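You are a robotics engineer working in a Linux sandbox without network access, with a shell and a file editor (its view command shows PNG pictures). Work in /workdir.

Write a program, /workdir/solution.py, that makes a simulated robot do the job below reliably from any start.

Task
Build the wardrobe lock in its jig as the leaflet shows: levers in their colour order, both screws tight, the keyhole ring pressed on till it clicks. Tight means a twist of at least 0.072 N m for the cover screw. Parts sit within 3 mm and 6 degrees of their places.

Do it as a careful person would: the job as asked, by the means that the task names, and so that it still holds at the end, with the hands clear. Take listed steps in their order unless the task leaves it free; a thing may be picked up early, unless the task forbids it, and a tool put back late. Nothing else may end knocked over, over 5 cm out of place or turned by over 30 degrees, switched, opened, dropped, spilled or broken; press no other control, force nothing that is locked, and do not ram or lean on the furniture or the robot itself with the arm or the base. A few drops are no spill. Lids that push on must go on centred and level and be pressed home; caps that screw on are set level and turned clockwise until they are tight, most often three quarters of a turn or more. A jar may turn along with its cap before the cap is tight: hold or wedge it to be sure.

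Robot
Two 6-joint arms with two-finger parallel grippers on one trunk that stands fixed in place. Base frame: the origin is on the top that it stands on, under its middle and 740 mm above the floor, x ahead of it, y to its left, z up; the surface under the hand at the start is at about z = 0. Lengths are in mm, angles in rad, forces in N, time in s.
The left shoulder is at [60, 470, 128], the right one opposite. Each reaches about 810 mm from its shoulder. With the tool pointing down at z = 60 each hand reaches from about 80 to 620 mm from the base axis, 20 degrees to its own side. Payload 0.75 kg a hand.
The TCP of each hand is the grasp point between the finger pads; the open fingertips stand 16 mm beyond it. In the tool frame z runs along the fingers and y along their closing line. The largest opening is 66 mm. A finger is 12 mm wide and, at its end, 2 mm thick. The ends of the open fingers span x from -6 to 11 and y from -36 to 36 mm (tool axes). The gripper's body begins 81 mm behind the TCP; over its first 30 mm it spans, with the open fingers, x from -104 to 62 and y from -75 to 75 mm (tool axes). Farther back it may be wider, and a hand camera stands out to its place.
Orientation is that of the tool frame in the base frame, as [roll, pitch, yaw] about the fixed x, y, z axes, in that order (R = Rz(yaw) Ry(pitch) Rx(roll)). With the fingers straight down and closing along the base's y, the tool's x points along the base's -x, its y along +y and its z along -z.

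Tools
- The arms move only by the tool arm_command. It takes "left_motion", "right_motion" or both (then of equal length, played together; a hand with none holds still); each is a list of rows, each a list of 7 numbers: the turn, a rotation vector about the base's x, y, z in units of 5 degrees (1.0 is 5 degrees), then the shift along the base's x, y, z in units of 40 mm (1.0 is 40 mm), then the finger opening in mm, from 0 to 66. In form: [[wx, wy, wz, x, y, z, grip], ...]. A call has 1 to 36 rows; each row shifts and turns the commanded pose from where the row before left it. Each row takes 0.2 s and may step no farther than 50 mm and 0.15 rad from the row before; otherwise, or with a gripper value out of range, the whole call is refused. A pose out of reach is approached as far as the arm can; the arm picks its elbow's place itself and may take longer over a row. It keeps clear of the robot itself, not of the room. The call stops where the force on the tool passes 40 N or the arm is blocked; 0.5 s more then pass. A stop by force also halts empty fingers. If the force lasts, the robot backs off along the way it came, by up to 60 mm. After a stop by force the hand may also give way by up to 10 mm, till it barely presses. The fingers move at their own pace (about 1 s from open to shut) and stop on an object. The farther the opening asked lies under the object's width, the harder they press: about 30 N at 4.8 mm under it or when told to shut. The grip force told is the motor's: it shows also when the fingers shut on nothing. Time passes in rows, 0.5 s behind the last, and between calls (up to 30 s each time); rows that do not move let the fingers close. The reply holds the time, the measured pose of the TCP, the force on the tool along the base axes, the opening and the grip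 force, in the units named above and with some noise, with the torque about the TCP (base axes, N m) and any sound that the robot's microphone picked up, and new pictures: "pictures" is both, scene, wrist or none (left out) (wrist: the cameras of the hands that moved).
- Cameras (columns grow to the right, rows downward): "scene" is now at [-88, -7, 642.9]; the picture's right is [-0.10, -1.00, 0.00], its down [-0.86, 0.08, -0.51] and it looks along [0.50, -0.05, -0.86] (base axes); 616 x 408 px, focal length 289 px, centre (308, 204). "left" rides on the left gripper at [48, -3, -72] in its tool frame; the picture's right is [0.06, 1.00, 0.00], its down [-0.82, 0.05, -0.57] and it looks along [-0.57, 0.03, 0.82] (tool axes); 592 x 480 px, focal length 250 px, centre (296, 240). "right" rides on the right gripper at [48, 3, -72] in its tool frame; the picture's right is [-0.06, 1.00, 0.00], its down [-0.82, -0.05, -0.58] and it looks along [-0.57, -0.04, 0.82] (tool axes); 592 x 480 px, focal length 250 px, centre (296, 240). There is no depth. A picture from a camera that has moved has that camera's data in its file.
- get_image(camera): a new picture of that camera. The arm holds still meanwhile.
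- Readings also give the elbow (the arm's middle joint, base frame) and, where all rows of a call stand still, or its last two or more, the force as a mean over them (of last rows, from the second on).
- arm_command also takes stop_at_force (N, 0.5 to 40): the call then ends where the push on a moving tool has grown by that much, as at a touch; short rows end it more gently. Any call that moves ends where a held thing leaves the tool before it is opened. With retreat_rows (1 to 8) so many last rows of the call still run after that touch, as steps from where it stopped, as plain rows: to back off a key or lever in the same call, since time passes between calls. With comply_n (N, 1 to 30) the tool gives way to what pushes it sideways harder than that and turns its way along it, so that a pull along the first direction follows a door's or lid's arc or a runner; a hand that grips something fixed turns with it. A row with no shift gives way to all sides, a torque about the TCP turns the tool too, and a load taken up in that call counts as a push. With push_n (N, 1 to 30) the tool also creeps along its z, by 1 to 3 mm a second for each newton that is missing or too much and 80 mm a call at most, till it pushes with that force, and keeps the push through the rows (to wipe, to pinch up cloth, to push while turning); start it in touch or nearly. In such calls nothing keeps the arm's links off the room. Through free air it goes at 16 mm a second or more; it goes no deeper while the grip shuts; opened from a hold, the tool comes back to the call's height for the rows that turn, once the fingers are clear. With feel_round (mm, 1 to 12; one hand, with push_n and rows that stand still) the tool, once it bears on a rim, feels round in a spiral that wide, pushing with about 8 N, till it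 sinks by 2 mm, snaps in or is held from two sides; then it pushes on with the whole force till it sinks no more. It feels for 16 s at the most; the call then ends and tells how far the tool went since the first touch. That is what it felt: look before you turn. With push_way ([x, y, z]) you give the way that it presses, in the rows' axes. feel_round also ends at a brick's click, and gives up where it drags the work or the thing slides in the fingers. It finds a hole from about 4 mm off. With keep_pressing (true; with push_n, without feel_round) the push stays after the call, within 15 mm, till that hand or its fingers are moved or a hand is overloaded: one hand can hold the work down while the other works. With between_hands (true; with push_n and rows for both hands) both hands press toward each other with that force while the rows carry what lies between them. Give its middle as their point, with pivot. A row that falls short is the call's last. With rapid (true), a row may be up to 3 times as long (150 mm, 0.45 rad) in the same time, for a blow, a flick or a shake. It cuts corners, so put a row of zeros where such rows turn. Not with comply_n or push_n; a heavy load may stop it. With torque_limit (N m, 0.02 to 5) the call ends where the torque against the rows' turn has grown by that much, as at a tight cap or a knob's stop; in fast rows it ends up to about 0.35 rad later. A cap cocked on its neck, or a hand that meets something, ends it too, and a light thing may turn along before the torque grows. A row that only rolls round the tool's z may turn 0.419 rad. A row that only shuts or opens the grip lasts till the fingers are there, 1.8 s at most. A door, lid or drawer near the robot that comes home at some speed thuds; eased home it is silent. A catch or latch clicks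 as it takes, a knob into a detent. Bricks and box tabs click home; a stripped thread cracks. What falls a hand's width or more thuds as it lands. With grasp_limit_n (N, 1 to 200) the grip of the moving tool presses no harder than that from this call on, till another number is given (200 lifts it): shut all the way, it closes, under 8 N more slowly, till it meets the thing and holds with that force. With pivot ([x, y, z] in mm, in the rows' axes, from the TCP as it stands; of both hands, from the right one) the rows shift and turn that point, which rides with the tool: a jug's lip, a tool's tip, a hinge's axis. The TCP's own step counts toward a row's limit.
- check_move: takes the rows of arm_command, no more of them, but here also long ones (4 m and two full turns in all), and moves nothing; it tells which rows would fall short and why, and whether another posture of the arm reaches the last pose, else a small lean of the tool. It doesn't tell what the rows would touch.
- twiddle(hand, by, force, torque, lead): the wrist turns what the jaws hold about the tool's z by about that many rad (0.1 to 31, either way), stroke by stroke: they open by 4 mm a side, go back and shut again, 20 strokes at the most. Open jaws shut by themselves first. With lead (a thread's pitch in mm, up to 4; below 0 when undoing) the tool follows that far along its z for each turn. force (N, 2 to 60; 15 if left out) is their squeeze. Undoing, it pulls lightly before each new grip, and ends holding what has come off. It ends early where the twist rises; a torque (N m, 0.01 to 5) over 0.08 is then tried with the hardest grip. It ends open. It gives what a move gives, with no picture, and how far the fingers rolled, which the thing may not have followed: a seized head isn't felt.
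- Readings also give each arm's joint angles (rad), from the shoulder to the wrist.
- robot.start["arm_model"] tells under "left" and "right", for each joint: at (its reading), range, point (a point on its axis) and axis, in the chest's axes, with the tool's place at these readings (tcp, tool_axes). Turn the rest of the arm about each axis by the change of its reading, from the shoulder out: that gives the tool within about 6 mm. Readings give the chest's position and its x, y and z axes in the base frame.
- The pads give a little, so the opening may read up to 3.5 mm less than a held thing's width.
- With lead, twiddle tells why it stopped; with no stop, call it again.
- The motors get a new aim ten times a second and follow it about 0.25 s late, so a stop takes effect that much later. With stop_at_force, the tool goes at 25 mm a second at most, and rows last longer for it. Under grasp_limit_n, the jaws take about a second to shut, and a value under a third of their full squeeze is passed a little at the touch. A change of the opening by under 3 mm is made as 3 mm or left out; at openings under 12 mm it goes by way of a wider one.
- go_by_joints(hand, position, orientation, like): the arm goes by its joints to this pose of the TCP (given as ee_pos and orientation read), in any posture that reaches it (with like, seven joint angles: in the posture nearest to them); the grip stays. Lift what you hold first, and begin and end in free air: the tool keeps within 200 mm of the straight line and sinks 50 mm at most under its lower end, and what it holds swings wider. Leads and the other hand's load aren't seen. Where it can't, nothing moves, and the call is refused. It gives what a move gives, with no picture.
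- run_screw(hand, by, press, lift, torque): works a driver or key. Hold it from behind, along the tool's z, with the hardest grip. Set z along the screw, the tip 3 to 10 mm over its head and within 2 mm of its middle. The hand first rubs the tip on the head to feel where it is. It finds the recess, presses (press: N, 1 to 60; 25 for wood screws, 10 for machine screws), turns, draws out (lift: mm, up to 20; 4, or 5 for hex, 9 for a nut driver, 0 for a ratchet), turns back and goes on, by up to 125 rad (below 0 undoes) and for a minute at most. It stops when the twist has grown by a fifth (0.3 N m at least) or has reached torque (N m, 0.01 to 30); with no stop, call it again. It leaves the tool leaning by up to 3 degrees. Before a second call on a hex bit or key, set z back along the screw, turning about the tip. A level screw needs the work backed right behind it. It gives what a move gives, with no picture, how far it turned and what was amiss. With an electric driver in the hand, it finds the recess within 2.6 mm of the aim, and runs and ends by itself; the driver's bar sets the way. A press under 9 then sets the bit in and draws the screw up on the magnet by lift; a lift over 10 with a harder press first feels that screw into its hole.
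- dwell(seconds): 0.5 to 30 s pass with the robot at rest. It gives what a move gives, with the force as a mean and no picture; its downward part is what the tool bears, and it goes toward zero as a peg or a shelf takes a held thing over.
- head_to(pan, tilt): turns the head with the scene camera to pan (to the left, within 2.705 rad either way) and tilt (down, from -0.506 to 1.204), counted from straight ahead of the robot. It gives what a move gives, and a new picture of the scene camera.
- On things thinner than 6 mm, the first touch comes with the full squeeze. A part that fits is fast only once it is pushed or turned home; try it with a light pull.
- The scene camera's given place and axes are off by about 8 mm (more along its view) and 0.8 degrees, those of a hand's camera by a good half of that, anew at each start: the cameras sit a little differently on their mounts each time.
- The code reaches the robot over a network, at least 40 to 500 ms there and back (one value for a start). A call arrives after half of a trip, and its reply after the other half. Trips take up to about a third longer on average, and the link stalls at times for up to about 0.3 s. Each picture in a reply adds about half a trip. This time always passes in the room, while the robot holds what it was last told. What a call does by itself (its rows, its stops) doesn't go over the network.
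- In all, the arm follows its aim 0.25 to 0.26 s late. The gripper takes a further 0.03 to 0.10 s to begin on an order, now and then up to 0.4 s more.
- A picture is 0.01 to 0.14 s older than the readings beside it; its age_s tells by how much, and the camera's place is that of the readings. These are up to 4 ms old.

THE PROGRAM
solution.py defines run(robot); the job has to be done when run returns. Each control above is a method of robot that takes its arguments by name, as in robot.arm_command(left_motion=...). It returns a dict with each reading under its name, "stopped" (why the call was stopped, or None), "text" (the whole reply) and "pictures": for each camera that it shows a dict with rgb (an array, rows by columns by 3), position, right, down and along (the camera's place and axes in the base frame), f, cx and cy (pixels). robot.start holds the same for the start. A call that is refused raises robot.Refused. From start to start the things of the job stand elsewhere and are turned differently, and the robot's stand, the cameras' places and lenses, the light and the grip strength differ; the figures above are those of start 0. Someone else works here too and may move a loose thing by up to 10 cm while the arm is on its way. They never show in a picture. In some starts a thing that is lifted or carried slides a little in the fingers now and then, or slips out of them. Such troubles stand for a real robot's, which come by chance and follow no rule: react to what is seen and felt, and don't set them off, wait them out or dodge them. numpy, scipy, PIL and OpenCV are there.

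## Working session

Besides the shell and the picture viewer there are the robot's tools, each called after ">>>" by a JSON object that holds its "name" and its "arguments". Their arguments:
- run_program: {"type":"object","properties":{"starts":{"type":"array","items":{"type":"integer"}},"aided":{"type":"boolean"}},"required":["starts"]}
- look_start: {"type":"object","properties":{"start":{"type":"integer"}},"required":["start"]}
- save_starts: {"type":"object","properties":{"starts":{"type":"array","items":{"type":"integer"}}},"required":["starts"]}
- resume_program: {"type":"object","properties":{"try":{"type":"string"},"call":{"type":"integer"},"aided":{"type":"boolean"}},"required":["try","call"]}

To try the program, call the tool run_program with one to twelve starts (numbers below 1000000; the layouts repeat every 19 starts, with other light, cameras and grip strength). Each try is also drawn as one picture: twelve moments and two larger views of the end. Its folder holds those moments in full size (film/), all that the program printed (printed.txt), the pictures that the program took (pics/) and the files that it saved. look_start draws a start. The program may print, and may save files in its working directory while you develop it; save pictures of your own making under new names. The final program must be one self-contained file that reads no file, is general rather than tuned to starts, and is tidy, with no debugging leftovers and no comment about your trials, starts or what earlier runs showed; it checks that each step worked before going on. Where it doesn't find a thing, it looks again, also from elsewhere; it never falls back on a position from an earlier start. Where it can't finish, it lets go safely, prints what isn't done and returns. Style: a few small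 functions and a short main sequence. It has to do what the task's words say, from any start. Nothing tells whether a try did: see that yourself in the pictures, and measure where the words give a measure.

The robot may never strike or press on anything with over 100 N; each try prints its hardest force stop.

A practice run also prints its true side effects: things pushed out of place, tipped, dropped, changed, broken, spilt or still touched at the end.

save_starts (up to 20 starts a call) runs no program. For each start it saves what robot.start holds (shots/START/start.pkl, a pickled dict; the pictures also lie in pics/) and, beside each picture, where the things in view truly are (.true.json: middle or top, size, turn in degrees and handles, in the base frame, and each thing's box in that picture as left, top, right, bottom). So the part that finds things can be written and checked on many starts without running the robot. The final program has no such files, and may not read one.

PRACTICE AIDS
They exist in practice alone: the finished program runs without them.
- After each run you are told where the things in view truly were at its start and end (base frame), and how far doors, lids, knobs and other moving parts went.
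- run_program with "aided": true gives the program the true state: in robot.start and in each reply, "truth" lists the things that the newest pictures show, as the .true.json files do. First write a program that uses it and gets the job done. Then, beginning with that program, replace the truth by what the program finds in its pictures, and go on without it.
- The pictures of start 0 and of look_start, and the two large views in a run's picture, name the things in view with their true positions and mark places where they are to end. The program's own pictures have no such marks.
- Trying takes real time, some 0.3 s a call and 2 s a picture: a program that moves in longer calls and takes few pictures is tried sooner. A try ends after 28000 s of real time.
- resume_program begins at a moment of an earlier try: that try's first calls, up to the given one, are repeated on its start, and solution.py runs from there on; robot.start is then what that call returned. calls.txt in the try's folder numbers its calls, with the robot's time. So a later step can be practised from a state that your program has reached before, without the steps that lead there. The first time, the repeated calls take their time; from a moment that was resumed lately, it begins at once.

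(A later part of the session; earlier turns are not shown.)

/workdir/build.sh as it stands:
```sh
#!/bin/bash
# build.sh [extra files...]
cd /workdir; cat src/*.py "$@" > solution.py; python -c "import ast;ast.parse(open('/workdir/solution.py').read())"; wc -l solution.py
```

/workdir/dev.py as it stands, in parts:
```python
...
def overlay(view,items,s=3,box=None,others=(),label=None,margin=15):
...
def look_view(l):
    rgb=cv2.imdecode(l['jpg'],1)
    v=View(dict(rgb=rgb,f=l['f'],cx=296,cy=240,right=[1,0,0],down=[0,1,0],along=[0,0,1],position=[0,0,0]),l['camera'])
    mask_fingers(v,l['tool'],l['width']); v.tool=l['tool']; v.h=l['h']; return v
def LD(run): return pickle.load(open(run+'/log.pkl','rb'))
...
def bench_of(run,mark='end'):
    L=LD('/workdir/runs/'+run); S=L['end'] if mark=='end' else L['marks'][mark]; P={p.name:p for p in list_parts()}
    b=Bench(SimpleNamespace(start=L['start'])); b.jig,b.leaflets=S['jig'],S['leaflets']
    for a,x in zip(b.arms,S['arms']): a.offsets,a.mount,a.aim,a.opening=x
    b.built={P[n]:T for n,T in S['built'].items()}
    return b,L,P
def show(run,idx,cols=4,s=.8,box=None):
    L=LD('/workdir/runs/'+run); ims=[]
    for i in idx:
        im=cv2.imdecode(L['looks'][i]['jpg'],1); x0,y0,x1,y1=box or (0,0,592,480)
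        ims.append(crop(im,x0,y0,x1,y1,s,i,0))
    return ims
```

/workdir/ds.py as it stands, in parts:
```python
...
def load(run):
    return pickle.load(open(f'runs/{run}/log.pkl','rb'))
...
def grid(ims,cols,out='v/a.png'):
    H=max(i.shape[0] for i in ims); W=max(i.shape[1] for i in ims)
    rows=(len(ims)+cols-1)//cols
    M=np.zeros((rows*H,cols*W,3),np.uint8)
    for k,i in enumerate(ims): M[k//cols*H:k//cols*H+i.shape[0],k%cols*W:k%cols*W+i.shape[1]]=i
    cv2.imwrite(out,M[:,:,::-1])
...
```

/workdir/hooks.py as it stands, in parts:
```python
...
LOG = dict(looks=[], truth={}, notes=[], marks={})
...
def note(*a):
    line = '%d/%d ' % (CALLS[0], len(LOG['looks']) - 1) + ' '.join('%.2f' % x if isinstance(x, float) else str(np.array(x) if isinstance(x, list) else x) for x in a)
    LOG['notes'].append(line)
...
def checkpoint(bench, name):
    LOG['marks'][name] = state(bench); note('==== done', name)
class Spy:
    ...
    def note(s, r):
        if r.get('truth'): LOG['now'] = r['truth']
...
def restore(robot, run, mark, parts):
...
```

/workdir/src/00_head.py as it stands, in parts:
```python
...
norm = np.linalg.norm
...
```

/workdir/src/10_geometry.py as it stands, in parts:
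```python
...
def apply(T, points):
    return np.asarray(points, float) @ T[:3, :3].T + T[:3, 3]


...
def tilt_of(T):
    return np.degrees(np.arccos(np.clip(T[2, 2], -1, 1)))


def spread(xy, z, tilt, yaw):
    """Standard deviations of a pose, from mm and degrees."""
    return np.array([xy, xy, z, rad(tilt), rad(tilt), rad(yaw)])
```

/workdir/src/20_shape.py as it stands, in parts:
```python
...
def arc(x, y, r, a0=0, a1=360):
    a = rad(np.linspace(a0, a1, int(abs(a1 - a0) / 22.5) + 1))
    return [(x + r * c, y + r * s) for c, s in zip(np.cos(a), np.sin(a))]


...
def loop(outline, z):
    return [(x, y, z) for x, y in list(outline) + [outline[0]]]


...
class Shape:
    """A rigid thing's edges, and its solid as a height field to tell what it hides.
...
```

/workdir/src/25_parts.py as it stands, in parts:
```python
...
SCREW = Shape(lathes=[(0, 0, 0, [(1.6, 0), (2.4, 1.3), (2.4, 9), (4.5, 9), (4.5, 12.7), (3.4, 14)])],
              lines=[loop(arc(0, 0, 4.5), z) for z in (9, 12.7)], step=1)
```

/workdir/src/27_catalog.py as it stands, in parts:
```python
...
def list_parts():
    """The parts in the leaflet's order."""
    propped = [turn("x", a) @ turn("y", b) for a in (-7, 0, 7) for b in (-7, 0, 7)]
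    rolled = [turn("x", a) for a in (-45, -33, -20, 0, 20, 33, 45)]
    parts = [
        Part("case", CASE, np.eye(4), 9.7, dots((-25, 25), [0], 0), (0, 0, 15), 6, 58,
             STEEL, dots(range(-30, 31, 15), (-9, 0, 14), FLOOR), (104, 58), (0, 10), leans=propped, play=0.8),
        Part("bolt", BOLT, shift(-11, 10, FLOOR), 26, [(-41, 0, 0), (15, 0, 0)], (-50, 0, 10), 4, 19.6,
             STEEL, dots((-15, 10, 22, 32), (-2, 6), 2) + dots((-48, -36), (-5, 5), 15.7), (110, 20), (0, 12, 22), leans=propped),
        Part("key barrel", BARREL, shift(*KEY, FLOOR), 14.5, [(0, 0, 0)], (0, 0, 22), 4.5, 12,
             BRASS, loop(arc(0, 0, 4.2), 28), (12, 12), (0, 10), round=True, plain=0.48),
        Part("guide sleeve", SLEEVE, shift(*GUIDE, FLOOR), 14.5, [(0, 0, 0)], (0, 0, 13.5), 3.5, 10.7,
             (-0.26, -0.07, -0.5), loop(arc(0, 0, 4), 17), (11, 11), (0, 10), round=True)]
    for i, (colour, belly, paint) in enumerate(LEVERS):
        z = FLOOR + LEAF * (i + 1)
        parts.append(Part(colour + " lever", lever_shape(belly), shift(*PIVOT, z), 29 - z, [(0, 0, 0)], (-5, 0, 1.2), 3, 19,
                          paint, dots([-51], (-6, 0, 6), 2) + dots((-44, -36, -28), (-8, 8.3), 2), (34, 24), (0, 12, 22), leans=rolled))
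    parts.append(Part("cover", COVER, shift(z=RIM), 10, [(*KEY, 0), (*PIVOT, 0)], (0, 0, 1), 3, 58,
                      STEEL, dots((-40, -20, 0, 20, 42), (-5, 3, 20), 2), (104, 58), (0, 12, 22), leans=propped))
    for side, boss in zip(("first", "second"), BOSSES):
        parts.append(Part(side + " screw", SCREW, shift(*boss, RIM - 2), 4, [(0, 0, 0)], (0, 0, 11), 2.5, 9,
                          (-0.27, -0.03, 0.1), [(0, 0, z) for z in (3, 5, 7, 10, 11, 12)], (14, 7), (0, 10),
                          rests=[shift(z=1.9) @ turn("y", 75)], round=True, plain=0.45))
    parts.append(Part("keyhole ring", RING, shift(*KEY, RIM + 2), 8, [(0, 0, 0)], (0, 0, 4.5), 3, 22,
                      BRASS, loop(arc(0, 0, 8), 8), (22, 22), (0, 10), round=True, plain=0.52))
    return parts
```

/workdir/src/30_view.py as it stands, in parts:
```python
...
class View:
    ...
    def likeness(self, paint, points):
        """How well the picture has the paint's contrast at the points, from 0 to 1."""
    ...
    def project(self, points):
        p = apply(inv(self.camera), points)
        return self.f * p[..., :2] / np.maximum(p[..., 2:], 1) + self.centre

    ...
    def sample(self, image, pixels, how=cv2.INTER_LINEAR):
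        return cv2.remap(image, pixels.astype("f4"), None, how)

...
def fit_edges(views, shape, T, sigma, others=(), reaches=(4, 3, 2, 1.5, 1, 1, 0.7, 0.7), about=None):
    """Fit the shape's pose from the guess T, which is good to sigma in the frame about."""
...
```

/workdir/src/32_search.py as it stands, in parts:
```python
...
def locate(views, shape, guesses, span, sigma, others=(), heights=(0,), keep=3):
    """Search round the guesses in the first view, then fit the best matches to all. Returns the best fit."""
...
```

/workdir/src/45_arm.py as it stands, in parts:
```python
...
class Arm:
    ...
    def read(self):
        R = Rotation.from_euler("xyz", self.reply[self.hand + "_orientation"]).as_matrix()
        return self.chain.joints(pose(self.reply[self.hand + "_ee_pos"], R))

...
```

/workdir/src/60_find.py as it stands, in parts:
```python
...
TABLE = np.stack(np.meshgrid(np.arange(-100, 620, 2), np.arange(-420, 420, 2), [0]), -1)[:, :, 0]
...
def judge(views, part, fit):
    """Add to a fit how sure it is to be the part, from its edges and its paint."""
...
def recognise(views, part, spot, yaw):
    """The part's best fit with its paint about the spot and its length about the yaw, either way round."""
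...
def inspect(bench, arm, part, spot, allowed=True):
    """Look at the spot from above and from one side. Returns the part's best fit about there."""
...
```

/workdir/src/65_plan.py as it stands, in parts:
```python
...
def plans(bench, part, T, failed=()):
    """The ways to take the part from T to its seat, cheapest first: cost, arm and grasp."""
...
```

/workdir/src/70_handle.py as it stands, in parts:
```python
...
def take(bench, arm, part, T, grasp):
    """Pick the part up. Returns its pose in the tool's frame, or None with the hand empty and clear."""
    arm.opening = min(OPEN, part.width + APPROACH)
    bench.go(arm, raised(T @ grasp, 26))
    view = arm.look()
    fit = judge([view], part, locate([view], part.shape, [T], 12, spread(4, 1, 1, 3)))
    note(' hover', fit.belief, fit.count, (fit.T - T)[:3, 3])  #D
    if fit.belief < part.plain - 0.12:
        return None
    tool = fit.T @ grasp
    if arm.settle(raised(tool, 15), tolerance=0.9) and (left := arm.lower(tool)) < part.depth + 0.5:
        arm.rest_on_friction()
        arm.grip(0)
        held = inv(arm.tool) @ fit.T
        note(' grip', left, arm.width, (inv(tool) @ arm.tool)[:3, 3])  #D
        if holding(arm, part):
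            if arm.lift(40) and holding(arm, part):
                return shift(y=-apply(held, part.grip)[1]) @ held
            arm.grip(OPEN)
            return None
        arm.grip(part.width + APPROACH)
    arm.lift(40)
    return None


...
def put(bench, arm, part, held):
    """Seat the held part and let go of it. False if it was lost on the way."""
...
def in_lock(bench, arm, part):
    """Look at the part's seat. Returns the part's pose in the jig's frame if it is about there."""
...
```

View /workdir/v/a.png

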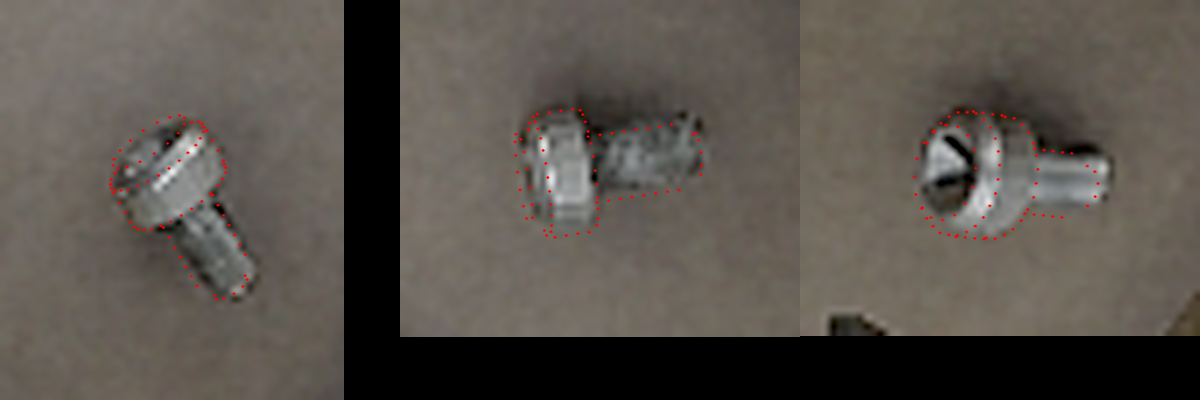

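```bash
cd /workdir && cat > exp.py <<'EOF'


def run(robot):
    parts = list_parts()
    bench = restore(robot, '017_start4', 'survey', parts); LOG['bench'] = bench
    part = parts[11]
    arm = bench.arms[1]
    fit = inspect(bench, arm, part, np.array([285., 120, 4]), norm((TABLE - (284, 122, 0))[..., :2], axis=2) < 9)
    T = fit.T; note('found', fit.belief, T[:3, 3], T[:3, 2])
    cost, arm, grasp = plans(bench, part, T)[0]
    note(' plan', arm.hand, cost, np.degrees(np.arcsin(grasp[2, 0])))
    held = take(bench, arm, part, T, grasp)
    checkpoint(bench, 'taken'); LOG['held'] = held
    put(bench, arm, part, held)
    in_lock(bench, arm, part); checkpoint(bench, 'put')
EOF
./build.sh exp.py hooks.py
```

```text
1335 solution.py
```

>>> {"name": "resume_program", "arguments": {"try": "017_start4", "call": 444, "aided": true}}

```text
start 4: the program ran to its end; ended at 1178 s after 6 calls; force stops 0; side effects: none; picture: runs/019_start4/film.png
truly, at the start (base frame, mm): lock case middle [90.0, -142.0, 21.0], turned 14.0 degrees; lock bolt middle [227.0, -188.0, 21.0], turned -83.0 degrees; guide sleeve middle [73.0, 222.0, 9.0], turned 141.0 degrees; key barrel middle [276.0, -42.0, 14.0], turned 150.0 degrees; red lock lever middle [301.0, 308.0, 23.0], turned -90.0 degrees; white lock lever middle [182.0, 208.0, 23.0], turned -90.0 degrees; blue lock lever middle [240.0, 308.0, 23.0], turned -90.0 degrees; purple lock lever middle [301.0, 223.0, 23.0], turned -92.0 degrees; green lock lever middle [182.0, 302.0, 23.0], turned -86.0 degrees; black lock lever middle [241.0, 208.0, 23.0], turned -90.0 degrees; lock cover middle [338.0, -190.0, 23.0], turned -90.0 degrees; cover screw middle [360.0, 75.0, 4.0], turned -166.0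 degrees; cover screw middle [282.0, 120.0, 4.0], turned -22.0 degrees; keyhole ring middle [280.0, 11.0, 4.0], turned -79.0 degrees; lock leaflet middle [503.0, 42.0, 133.0], turned -86.0 degrees; cross screwdriver middle [336.0, -294.0, 15.0], turned 3.0 degrees
truly, at the end (base frame, mm): lock case middle [204.0, 20.0, 27.0], turned -90.0 degrees; lock bolt middle [214.0, 33.0, 24.0], turned -90.0 degrees; key barrel middle [187.0, 20.0, 29.0], turned 104.0 degrees; lock cover middle [202.0, 20.0, 34.0], turned -89.0 degrees; cover screw middle [282.0, 120.0, 4.0], turned -22.0 degrees; keyhole ring middle [280.0, 11.0, 4.0], turned -79.0 degrees; lock leaflet middle [503.0, 42.0, 133.0], turned -86.0 degrees; cross screwdriver middle [336.0, -294.0, 15.0], turned 3.0 degrees; new spring middle [193.0, 560.0, 20.0], turned -90.0 degrees
 ~~~~~~~~~~~~~~~~~~~~~~^^^
    raise LinAlgError('%d-dimensional array given. Array must be '
            'at least two-dimensional' % a.ndim)
numpy.linalg.LinAlgError: 0-dimensional array given. Array must be at least two-dimensional

cpu 1 looks 13 calls 450
```

```bash
cd /workdir && R=$(ls runs | tail -1); cat runs/$R/notes.txt; python - <<EOF
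from dev import *
L=LD('runs/$R'); n=len(L['looks'])
grid(show('$R',range(13,n),s=2,box=(196,90,396,290)),4)
EOF
```

```text
448/11 found 0.62 [290.1 118.    0.6] [-0.9  0.3  0.3]
448/11  plan left 2.21 40.00
450/12  hover 0.27 66 [ 2.3 -0.7 -0.1]
450/12 ==== done takenTraceback (most recent call last):
  File "<stdin>", line 3, in <module>
  File "/workdir/ds.py", line 6, in grid
    H=max(i.shape[0] for i in ims); W=max(i.shape[1] for i in ims)
ValueError: max() iterable argument is empty
```

View /workdir/v/a.png

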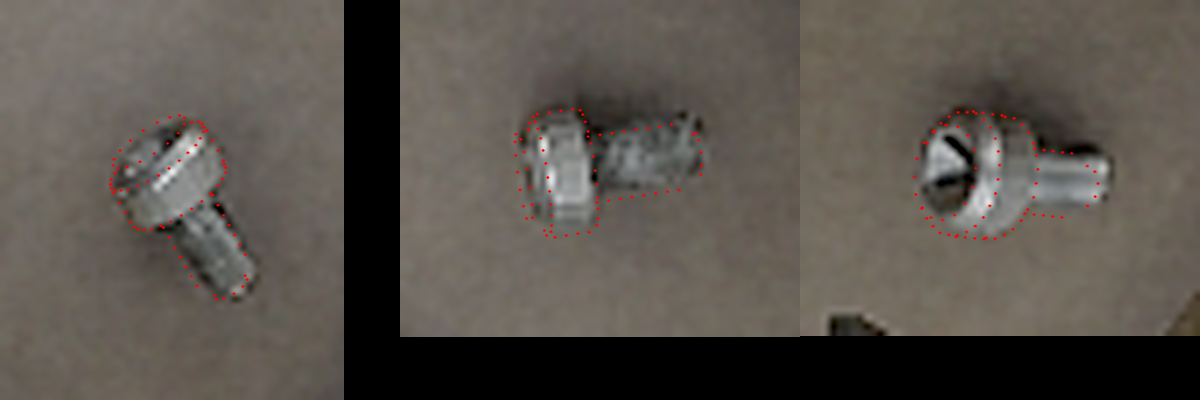

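```bash
cd /workdir && python - <<'EOF'
from dev import *
b,L,P=bench_of('019_start4'); part=P['first screw']
vs=[look_view(L['looks'][i]) for i in (10,11,12)]
f=recognise(vs[:2],part,np.array([283.,120,4]),0); print(f.score,f.belief,f.T[:3,3],f.T[:3,2])
g=judge([vs[2]], part, locate([vs[2]], part.shape, [f.T], 12, spread(4, 1, 1, 3))); print(g.score,g.belief,g.T[:3,3])
print(vs[2].likeness(part.paint,apply(g.T,part.patch)[None]), vs[2].sample(vs[2].contrast,vs[2].project(apply(g.T,part.patch)[None])))
grid([overlay(v,[(SCREW,f.T)],s=400) for v in vs]+[overlay(vs[2],[(SCREW,g.T)],s=400),cv2.resize(vs[2].rgb,None,fx=.8,fy=.8)],3)
EOF
```

```text
0.6126341779365464 0.6126341779365464 [290.14 117.97   0.6 ] [-0.92  0.3   0.26]
0.5096969203567507 0.26689504824937677 [292.41 117.31   0.49]
[[0.07 0.3  0.19 0.   0.   0.  ]] [[[-0.35 -0.06  0.95]
  [-0.31 -0.05  0.66]
  [-0.09  0.04 -0.25]
  [ 0.05 -0.02 -0.87]
  [ 0.05 -0.03 -0.87]
  [ 0.05  0.03 -0.91]]]
```

View /workdir/v/a.png

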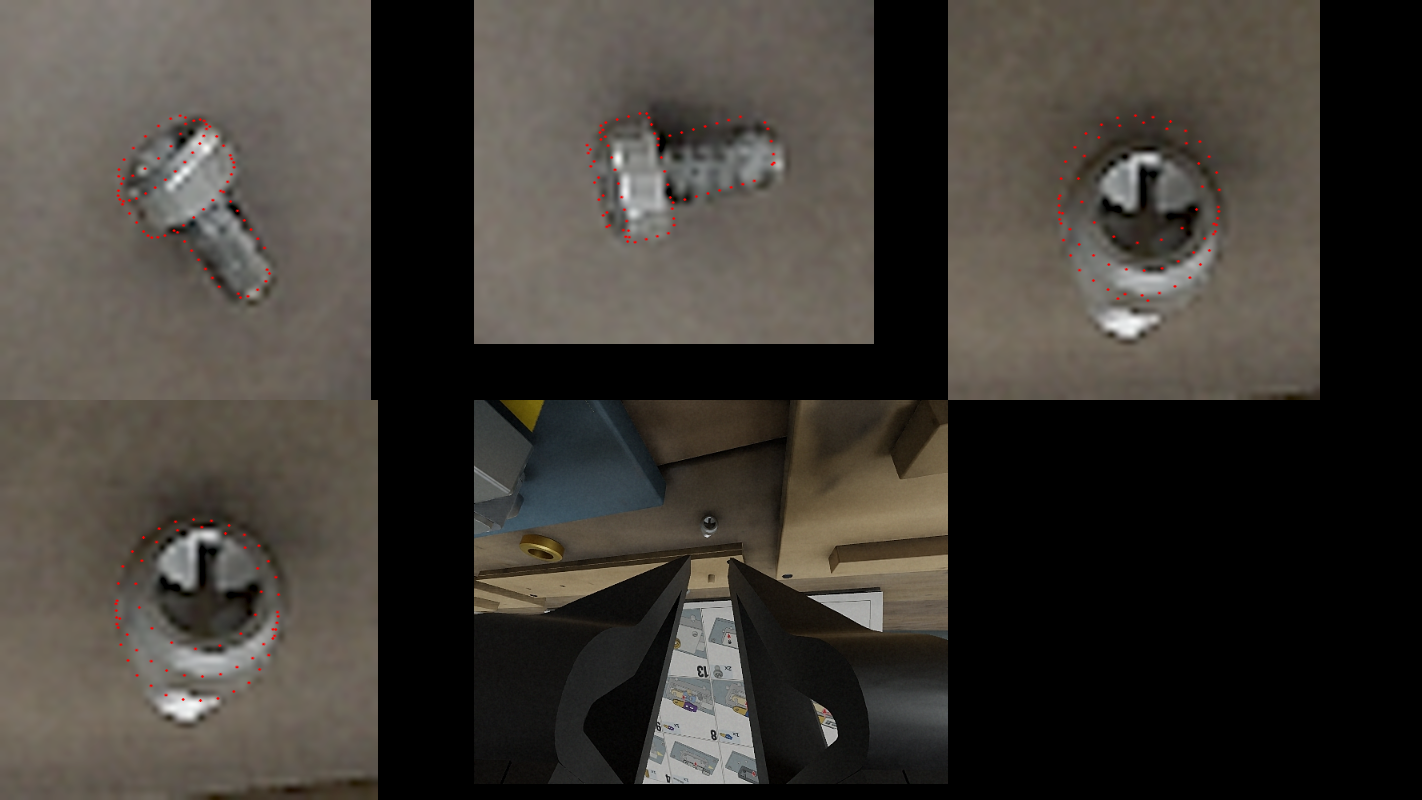

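```bash
cd /workdir && cat gt.py | head -60; python - <<'EOF'
import pickle
G=pickle.load(open('/workdir/gt.pkl','rb')); print(type(G)); k=list(G)[:3]; print(k); print(G[k[0]] if not isinstance(G[k[0]],dict) else list(G[k[0]].items())[:2])
EOF
```

```text
from dev import *
from multiprocessing import Pool
BELLY=dict(white=13,purple=14,black=15,red=16,green=17,blue=18)
LEV={c:lever_shape(b) for c,b in BELLY.items()}
def spec(n):
    if 'lever' in n: c=n.split()[0]; return c,LEV[c],(-23,(11-BELLY[c])/2,1)
    for k,sh,c in (('case',CASE,(0,0,14.5)),('bolt',BOLT,(0,0,8.5)),('screw',SCREW,(0,0,7)),('cover',COVER,(0,0,1)),('barrel',BARREL,(0,0,14)),('sleeve',SLEEVE,(0,0,8.5)),('ring',RING,(0,0,4))):
        if k in n: return k,sh,c
def one(r):
    L=LD(r); out=[]
    for n,i,c in L['near']:
        k,sh,c=spec(n); t=L['truth'][n]; v=look_view(L['looks'][i]); C=shift(*t['centre']); back=shift(*(-np.array(c)))
        if k=='screw': G=[C@turn('z',a)@turn('y',75)@back for a in range(0,360,15)]; sig=spread(3,1,3,.01)
        elif k in('barrel','sleeve','ring'): G=[C@back]; sig=spread(3,1,.5,.01)
        else:
            G=[C@turn('z',t['yaw'])@turn([np.cos(a),np.sin(a),0],t['tilt'])@back for a in (np.arange(0,6.2,.52) if t['tilt']>1 else [0])]; sig=spread(3,2,2,3)
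        f=locate([v],sh,G,18,sig,keep=5)
        out.append(dict(kind=k,T=f.T,i=i,score=f.score,count=f.count,truth=t,err=apply(f.T,c)-t['centre']))
    return out
if __name__=='__main__':
    with Pool(2) as p: R=p.map(one,RUNS)
    GT=dict(zip(RUNS,R)); pickle.dump(GT,open('gt.pkl','wb'))
    for r,o in GT.items():
        print(r[-7:],' '.join('%s %.2f/%.1f'%(x['kind'][:4],x['score'],x['err'][2]) for x in o))
        for x in o:
            if x['truth']['tilt']>1 and x['kind']!='screw': print('      ',x['kind'],x['truth']['tilt'],Rotation.from_matrix(x['T'][:3,:3]).as_euler('xyz',degrees=True).round(0),x['T'][2,3].round(1))
<class 'dict'>
['/workdir/runs/012_start11', '/workdir/runs/012_start17', '/workdir/runs/013_start0']
[{'kind': 'case', 'T': array([[-8.18994188e-01,  5.73775909e-01,  5.45226163e-03,
         2.62388831e+02],
       [-5.73790102e-01, -8.19001208e-01, -1.39321517e-03,
        -1.77372009e+02],
       [ 3.66601556e-03, -4.26948887e-03,  9.99984166e-01,
         1.17711706e+01],
       [ 0.00000000e+00,  0.00000000e+00,  0.00000000e+00,
         1.00000000e+00]]), 'i': 20, 'score': np.float64(0.8499066286794683), 'count': 601, 'truth': {'name': 'lock case', 'centre': [268.0, -181.0, 27.0], 'size': [104.0, 58.0, 29.0], 'yaw': -146.0, 'tilt': 0, 'foot_top_z': [12.0, 41.0]}, 'err': array([-5.53211111,  3.6077894 , -0.729059  ])}, {'kind': 'bolt', 'T': array([[ 1.69328100e-02,  9.99451681e-01, -2.84537653e-02,
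         3.57909130e+02],
       [-9.99845855e-01,  1.70578853e-02,  4.15875553e-03,
        -1.84396028e+02],
       [ 4.64183627e-03,  2.83789599e-02,  9.99586458e-01,
         2.36166925e+01],
       [ 0.00000000e+00,  0.00000000e+00,  0.00000000e+00,
         1.00000000e+00]]), 'i': 21, 'score': np.float64(0.8324922443372272), 'count': 319, 'truth': {'name': 'lock bolt', 'centre': [363.0, -189.0, 31.0], 'size': [110.0, 20.0, 17.0], 'yaw': -90.0, 'tilt': 0, 'foot_top_z': [22.0, 39.0]}, 'err': array([-5.33272691,  4.63932099,  1.11317735])}, {'kind': 'sleeve', 'T': array([[ 9.99999758e-01, -1.09095987e-07, -6.95096253e-04,
         4.80113918e+02],
       [-5.10348253e-07,  9.99999603e-01, -8.91163016e-04,
         9.32753779e+01],
       [ 6.95096074e-04,  8.91163156e-04,  9.99999361e-01,
         5.66026268e-01],
       [ 0.00000000e+00,  0.00000000e+00,  0.00000000e+00,
         1.00000000e+00]]), 'i': 22, 'score': np.float64(0.839081838888144), 'count': 46, 'truth': {'name': 'guide sleeve', 'centre': [488.0, 88.0, 9.0], 'size': [11.0, 11.0, 17.0], 'yaw': -96.0, 'tilt': 0, 'foot_top_z': [0.0, 17.0]}, 'err': array([-7.89199028,  5.26780298,  0.06602084])}, {'kind': 'barrel', 'T': array([[ 9.99999842e-01,  3.13781314e-08,  5.62835391e-04,
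         1.94586930e+02],
       [ 7.93066405e-09,  9.99999998e-01, -6.98406582e-05,
         1.63575245e+02],
       [-5.62835392e-04,  6.98406516e-05,  9.99999839e-01,
        -9.60710555e-02],
       [ 0.00000000e+00,  0.00000000e+00,  0.00000000e+00,
         1.00000000e+00]]), 'i': 23, 'score': np.float64(0.6570437599473609), 'count': 68, 'truth': {'name': 'key barrel', 'centre': [203.0, 160.0, 14.0], 'size': [12.0, 12.0, 28.0], 'yaw': 97.0, 'tilt': 0, 'foot_top_z': [0.0, 28.0]}, 'err': array([-8.40518998,  3.57426673, -0.09607331])}, {'kind': 'red', 'T': array([[-3.60078330e-02,  9.99291345e-01, -1.09656166e-02,
         3.98044206e+02],
       [-9.99301431e-01, -3.58940153e-02,  1.04052761e-02,
         2.92750699e+02],
       [ 1.00043024e-02,  1.13326278e-02,  9.99885736e-01,
         2.11164769e+01],
       [ 0.00000000e+00,  0.00000000e+00,  0.00000000e+00,
         1.00000000e+00]]), 'i': 24, 'score': np.float64(0.8300050357122746), 'count': 232, 'truth': {'name': 'red lock lever', 'centre': [406.0, 311.0, 23.0], 'size': [64.0, 27.0, 2.0], 'yaw': -92.0, 'tilt': 0, 'foot_top_z': [22.0, 24.0]}, 'err': array([-9.63680805,  4.83477191, -1.14206786])}, {'kind': 'white', 'T': array([[ 3.82739089e-03,  9.99981213e-01, -4.78790906e-03,
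         2.74190129e+02],
       [-9.99966648e-01,  3.86179207e-03,  7.19651929e-03,
         1.89035927e+02],
       [ 7.21487400e-03,  4.76020548e-03,  9.99962642e-01,
         2.25002916e+01],
       [ 0.00000000e+00,  0.00000000e+00,  0.00000000e+00,
         1.00000000e+00]]), 'i': 25, 'score': np.float64(0.9256639102335399), 'count': 230, 'truth': {'name': 'white lock lever', 'centre': [282.0, 208.0, 23.0], 'size': [64.0, 24.0, 2.0], 'yaw': -90.0, 'tilt': 0, 'foot_top_z': [22.0, 24.0]}, 'err': array([-8.90267054,  4.03849453,  0.32955194])}, {'kind': 'blue', 'T': array([[ 1.14850003e-01,  9.93381008e-01, -1.91069347e-03,
         3.42424528e+02],
       [-9.93382772e-01,  1.14849043e-01, -6.04815538e-04,
         2.91084746e+02],
       [-3.81370952e-04,  1.96751304e-03,  9.99997992e-01,
         2.18363282e+01],
       [ 0.00000000e+00,  0.00000000e+00,  0.00000000e+00,
         1.00000000e+00]]), 'i': 26, 'score': np.float64(0.8619802200385427), 'count': 234, 'truth': {'name': 'blue lock lever', 'centre': [347.0, 309.0, 23.0], 'size': [64.0, 29.0, 2.0], 'yaw': -84.0, 'tilt': 0, 'foot_top_z': [22.0, 24.0]}, 'err': array([-10.69576655,   4.52997326,  -0.16178858])}, {'kind': 'purple', 'T': array([[-1.93845240e-02,  9.99799870e-01, -4.94567924e-03,
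         3.92976639e+02],
       [-9.99801661e-01, -1.93614777e-02,  4.66597035e-03,
         1.84467116e+02],
       [ 4.56928089e-03,  5.03514594e-03,  9.99976884e-01,
         2.09661607e+01],
       [ 0.00000000e+00,  0.00000000e+00,  0.00000000e+00,
         1.00000000e+00]]), 'i': 27, 'score': np.float64(0.8410125407254436), 'count': 230, 'truth': {'name': 'purple lock lever', 'centre': [401.0, 203.0, 23.0], 'size': [64.0, 25.0, 2.0], 'yaw': -91.0, 'tilt': 0, 'foot_top_z': [22.0, 24.0]}, 'err': array([-9.08216261,  4.49626275, -1.14650864])}, {'kind': 'green', 'T': array([[ 1.37374368e-02,  9.99904049e-01, -1.78219849e-03,
         2.73210135e+02],
       [-9.99874354e-01,  1.37510840e-02,  7.88569877e-03,
         2.89045663e+02],
       [ 7.90944929e-03,  1.67364527e-03,  9.99967319e-01,
         2.15035333e+01],
       [ 0.00000000e+00,  0.00000000e+00,  0.00000000e+00,
         1.00000000e+00]]), 'i': 28, 'score': np.float64(0.8347916060946801), 'count': 233, 'truth': {'name': 'green lock lever', 'centre': [280.0, 308.0, 23.0], 'size': [64.0, 28.0, 2.0], 'yaw': -90.0, 'tilt': 0, 'foot_top_z': [22.0, 24.0]}, 'err': array([-10.10732035,   4.00940597,  -0.68343762])}, {'kind': 'black', 'T': array([[ 1.10929463e-02,  9.99931716e-01, -3.67551613e-03,
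         3.34110499e+02],
       [-9.99932766e-01,  1.10803913e-02, -3.41877505e-03,
         1.89455458e+02],
       [-3.37781545e-03,  3.71319330e-03,  9.99987401e-01,
         2.16549385e+01],
       [ 0.00000000e+00,  0.00000000e+00,  0.00000000e+00,
         1.00000000e+00]]), 'i': 29, 'score': np.float64(0.8281356782883975), 'count': 231, 'truth': {'name': 'black lock lever', 'centre': [341.0, 208.0, 23.0], 'size': [64.0, 26.0, 2.0], 'yaw': -90.0, 'tilt': 0, 'foot_top_z': [22.0, 24.0]}, 'err': array([-9.14817757,  4.42833225, -0.27481072])}, {'kind': 'cover', 'T': array([[-5.02160506e-03,  9.99979392e-01,  3.99993566e-03,
         4.23962590e+02],
       [-9.99980536e-01, -5.00671865e-03, -3.72302043e-03,
        -1.88389477e+02],
       [-3.70291715e-03, -4.01855335e-03,  9.99985070e-01,
         2.17272178e+01],
       [ 0.00000000e+00,  0.00000000e+00,  0.00000000e+00,
         1.00000000e+00]]), 'i': 30, 'score': np.float64(0.9435124228317764), 'count': 272, 'truth': {'name': 'lock cover', 'centre': [429.0, -193.0, 23.0], 'size': [104.0, 58.0, 2.0], 'yaw': -91.0, 'tilt': 0, 'foot_top_z': [22.0, 24.0]}, 'err': array([-5.03341032,  4.60680002, -0.2727971 ])}, {'kind': 'screw', 'T': array([[ 1.25154935e-01,  8.60291320e-01,  4.94201464e-01,
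         4.80716883e+02],
       [-2.16887361e-01,  5.09793962e-01, -8.32508251e-01,
         2.69425005e+02],
       [-9.68140545e-01, -2.99353536e-03,  2.50389544e-01,
         1.15817964e+00],
       [ 0.00000000e+00,  0.00000000e+00,  0.00000000e+00,
         1.00000000e+00]]), 'i': 31, 'score': np.float64(0.5285161048123237), 'count': 80, 'truth': {'name': 'cover screw', 'centre': [492.0, 256.0, 4.0], 'size': [9.0, 9.0, 14.0], 'yaw': -82.0, 'tilt': 75, 'foot_top_z': [-4.0, 11.0]}, 'err': array([-7.82370676,  7.5974469 , -1.08909355])}, {'kind': 'ring', 'T': array([[ 9.99999880e-01, -1.25871510e-07, -4.89284678e-04,
         5.03446429e+02],
       [-1.69988445e-07,  9.99999817e-01, -6.04678474e-04,
        -2.31028806e+02],
       [ 4.89284665e-04,  6.04678485e-04,  9.99999697e-01,
         4.57778297e-01],
       [ 0.00000000e+00,  0.00000000e+00,  0.00000000e+00,
         1.00000000e+00]]), 'i': 32, 'score': np.float64(0.6599734333531142), 'count': 143, 'truth': {'name': 'keyhole ring', 'centre': [508.0, -236.0, 4.0], 'size': [22.0, 22.0, 8.0], 'yaw': -108.0, 'tilt': 0, 'foot_top_z': [0.0, 8.0]}, 'err': array([-4.55552845,  4.96877496,  0.45777709])}, {'kind': 'screw', 'T': array([[-2.51696036e-01,  1.10356158e-02, -9.67743417e-01,
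         4.42462288e+02],
       [ 3.35964898e-05, -9.99934887e-01, -1.14114476e-02,
        -2.90523668e+02],
       [-9.67806336e-01, -2.90472892e-03,  2.51679277e-01,
         9.49900151e-01],
       [ 0.00000000e+00,  0.00000000e+00,  0.00000000e+00,
         1.00000000e+00]]), 'i': 33, 'score': np.float64(0.6031246381839228), 'count': 78, 'truth': {'name': 'cover screw', 'centre': [440.0, -294.0, 4.0], 'size': [9.0, 9.0, 14.0], 'yaw': 4.0, 'tilt': 75, 'foot_top_z': [-3.0, 10.0]}, 'err': array([-4.31191572,  3.39645183, -1.28834491])}]
```

```bash
cd /workdir && cat > fit_screw.py <<'EOF'
from dev import *
G=pickle.load(open('gt.pkl','rb')); obs=[]
for r,o in G.items():
    L=LD(r)
    for x in o:
        if x['kind']=='screw' and x['score']>.5: obs.append([look_view(L['looks'][x['i']]),x['T']])
def make(p):
    return Shape(lathes=[(0,0,0,[(p['r0'],p['z0']),(p['r'],p['z0']+.6),(p['r'],p['zh']),(p['R'],p['zh']),(p['R'],p['zs']),(p['rt'],14)])],
       lines=[[ (p['R']*np.cos(a),p['R']*np.sin(a),z) for a in np.linspace(0,2*np.pi,17)] for z in (p['zh'],p['zs'])],step=1)
EOF
python - <<'EOF'
exec(open('/workdir/fit_screw.py').read())
print(len(obs))
grid([overlay(v,[(SCREW,T)],s=230,margin=5) for v,T in obs[:21]],7)
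EOF
```

```text
27
```

View /workdir/v/a.png

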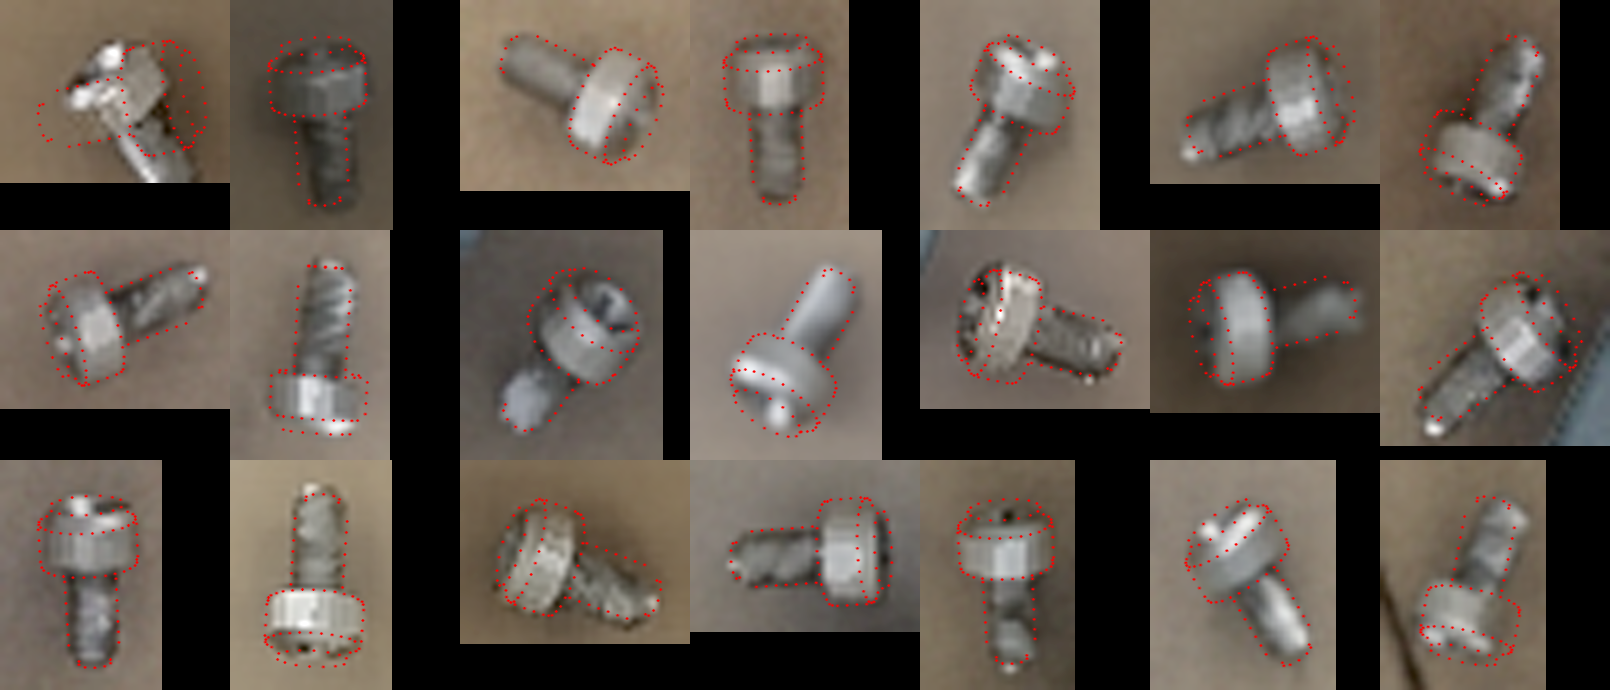

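```bash
cd /workdir && python - <<'EOF'
exec(open('/workdir/fit_screw.py').read())
obs=obs[1:]
p=dict(r0=1.6,z0=-.5,r=2.25,zh=9.1,R=4.45,zs=12.7,rt=3.0)
def sc(sh): 
    fs=[fit_edges([v],sh,T,spread(3,1,3,8)) for v,T in obs]; return np.mean([f.score for f in fs]),fs
print(sc(SCREW)[0],sc(make(p))[0])
best=sc(make(p))[0]
for it in range(3):
  for k in p:
    for d in (.2,-.2):
        while True:
            q={**p,k:p[k]+d}; s=sc(make(q))[0]
            if s>best+.0005: p,best=q,s
            else: break
  print(best,{k:round(v,2) for k,v in p.items()})
fs=sc(make(p))[1]
print(np.array([tilt_of(f.T) for f in fs]), np.array([f.T[2,3] for f in fs]))
grid([overlay(v,[(make(p),f.T)],s=230,margin=5) for (v,T),f in list(zip(obs,fs))[:14]],7)
EOF
```

```text
0.5826602715443122 0.5979444352891394
0.6358426734339052 {'r0': 1.4, 'z0': -0.1, 'r': 2.05, 'zh': 9.5, 'R': 3.85, 'zs': 12.7, 'rt': 3.0}
0.6375280318281705 {'r0': 1.4, 'z0': -0.1, 'r': 1.85, 'zh': 9.5, 'R': 3.85, 'zs': 12.7, 'rt': 3.0}
0.6423764398715771 {'r0': 1.2, 'z0': -0.1, 'r': 1.85, 'zh': 9.5, 'R': 3.85, 'zs': 12.9, 'rt': 3.2}
[75.64 75.9  75.12 74.83 74.15 74.89 75.17 74.32 73.99 75.49 75.72 74.63 74.81 75.02 75.65 75.64 75.45 74.71 75.41 74.81 74.76 74.96 74.91 75.02 75.   74.5 ] [1.64 2.1  2.87 2.47 2.82 2.19 2.78 1.61 1.52 2.   2.23 2.26 2.43 2.14 3.35 2.57 2.43 2.46 2.48 2.69 3.51 2.66 2.73 1.75 1.74 3.46]
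```

View /workdir/v/a.png

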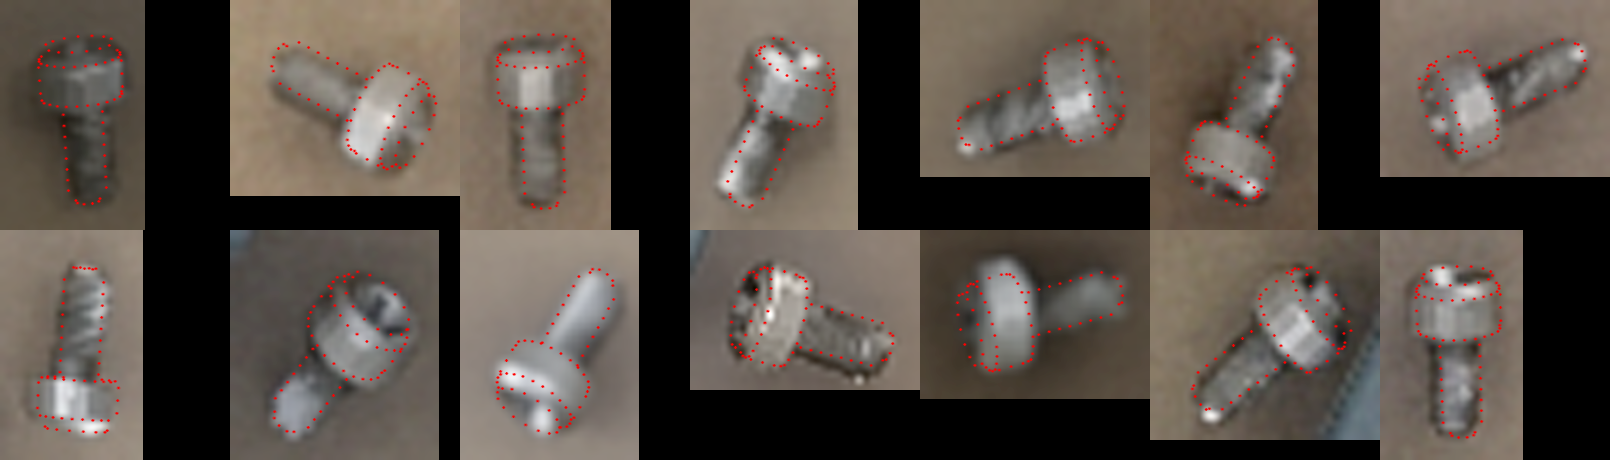

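```bash
cd /workdir && python - <<'EOF'
import re
p='src/25_parts.py'; s=open(p).read()
i=s.index('SCREW = ')
s=s[:i]+'''SCREW = Shape(lathes=[(0, 0, 0, [(1.4, 0), (2.05, 0.6), (2.05, 9.6), (4.15, 9.6), (4.15, 12.8), (3.1, 14)])],
              lines=[loop(arc(0, 0, 4.15), z) for z in (9.6, 12.8)], step=1)
'''
open(p,'w').write(s)
p='src/70_handle.py'; s=open(p).read()
s=s.replace('''    fit = judge([view], part, locate([view], part.shape, [T], 12, spread(4, 1, 1, 3)))
    note(' hover', fit.belief, fit.count, (fit.T - T)[:3, 3])  #D
    if fit.belief < part.plain - 0.12:''','''    fit = locate([view], part.shape, [T], 12, spread(4, 1, 1, 3))
    note(' hover', fit.score, fit.count, (fit.T - T)[:3, 3])  #D
    if fit.score < part.plain - 0.08:''')
open(p,'w').write(s)
p='src/27_catalog.py'; s=open(p).read()
s=s.replace("(0, 0, 11), 2.5, 9,","(0, 0, 11.5), 2.5, 8.6,")
open(p,'w').write(s)
EOF
./build.sh exp.py hooks.py
```

```text
1335 solution.py
```

>>> {"name": "resume_program", "arguments": {"try": "017_start4", "call": 444, "aided": true}}

```text
start 4: the program ran to its end; ended at 1271 s after 49 calls; force stops 0; side effects: none; picture: runs/020_start4/film.png
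truly, at the start (base frame, mm): lock case middle [90.0, -142.0, 21.0], turned 14.0 degrees; lock bolt middle [227.0, -188.0, 21.0], turned -83.0 degrees; guide sleeve middle [73.0, 222.0, 9.0], turned 141.0 degrees; key barrel middle [276.0, -42.0, 14.0], turned 150.0 degrees; red lock lever middle [301.0, 308.0, 23.0], turned -90.0 degrees; white lock lever middle [182.0, 208.0, 23.0], turned -90.0 degrees; blue lock lever middle [240.0, 308.0, 23.0], turned -90.0 degrees; purple lock lever middle [301.0, 223.0, 23.0], turned -92.0 degrees; green lock lever middle [182.0, 302.0, 23.0], turned -86.0 degrees; black lock lever middle [241.0, 208.0, 23.0], turned -90.0 degrees; lock cover middle [338.0, -190.0, 23.0], turned -90.0 degrees; cover screw middle [360.0, 75.0, 4.0], turned -166.0 degrees; cover screw middle [282.0, 120.0, 4.0], turned -22.0 degrees; keyhole ring middle [280.0, 11.0, 4.0], turned -79.0 degrees; lock leaflet middle [503.0, 42.0, 133.0], turned -86.0 degrees; cross screwdriver middle [336.0, -294.0, 15.0], turned 3.0 degrees
truly, at the end (base frame, mm): lock case middle [204.0, 20.0, 27.0], turned -90.0 degrees; lock bolt middle [214.0, 33.0, 24.0], turned -90.0 degrees; key barrel middle [187.0, 20.0, 29.0], turned 104.0 degrees; lock cover middle [203.0, 20.0, 34.0], turned -89.0 degrees; cover screw middle [360.0, 75.0, 4.0], turned -166.0 degrees; cover screw middle [185.0, 63.0, 39.0], turned -117.0 degrees; keyhole ring middle [280.0, 11.0, 4.0], turned -79.0 degrees; cross screwdriver middle [336.0, -294.0, 15.0], turned 3.0 degrees; lock leaflet middle [503.0, 42.0, 133.0], turned -86.0 degrees
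cpu 3 looks 18 calls 493
```

```bash
cd /workdir && R=$(ls runs | tail -1); cat runs/$R/notes.txt; python - <<EOF
from dev import *
L=LD('runs/$R'); n=len(L['looks'])
grid(show('$R',range(12,n),s=2,box=(196,90,396,290)),4)
EOF
```

```text
448/11 found 0.71 [290.3 117.    2.2] [-0.9  0.4  0.3]
448/11  plan left 1.90 40.00
450/12  hover 0.67 63 [-0.4  0.2 -0.1]
451/12   settle 1 [-0.7  0.2 -0.2]
454/12  grip 0.34 7.80 [-1.3 -1.2 -0. ]
455/12 ==== done taken
457/13  held 0.66 26 [-0.2  0.  -0.   0.  -0.1 -0. ]
457/13  miss [ 1.5  1.6 14.6]
464/13   settle 7 [ 0.4  0.2 -1.3]
465/14  held 0.62 25 [-0.1 -0.   0.  -0.  -0.  -0. ]
465/14  miss [ 0.5 -0.2  7.7]
475/14   settle 10 [ 0.7 -0.4 -0.3]
476/15  held 0.60 27 [-0.3  0.2 -0.2 -0.  -0.   0. ]
476/15  miss [ 0.4 -0.5  8.7]
483/15   settle 7 [ 0.1  0.5 -1. ]
484/16  held 0.67 26 [ 0.4 -0.1  0.3  0.1 -0.  -0. ]
484/16  miss [0.3 0.9 8.3]
488/16  lower 0 1.67 [2.  0.6] [  2.8 -14.5  17.7]
493/17 seated 0.55 0.55 [-2.   0.6 -0.1  0.   0.1  0. ] [([360, 75, 4], -166, 79), ([185, 63, 39], -117, 28)]
493/17 ==== done put
```

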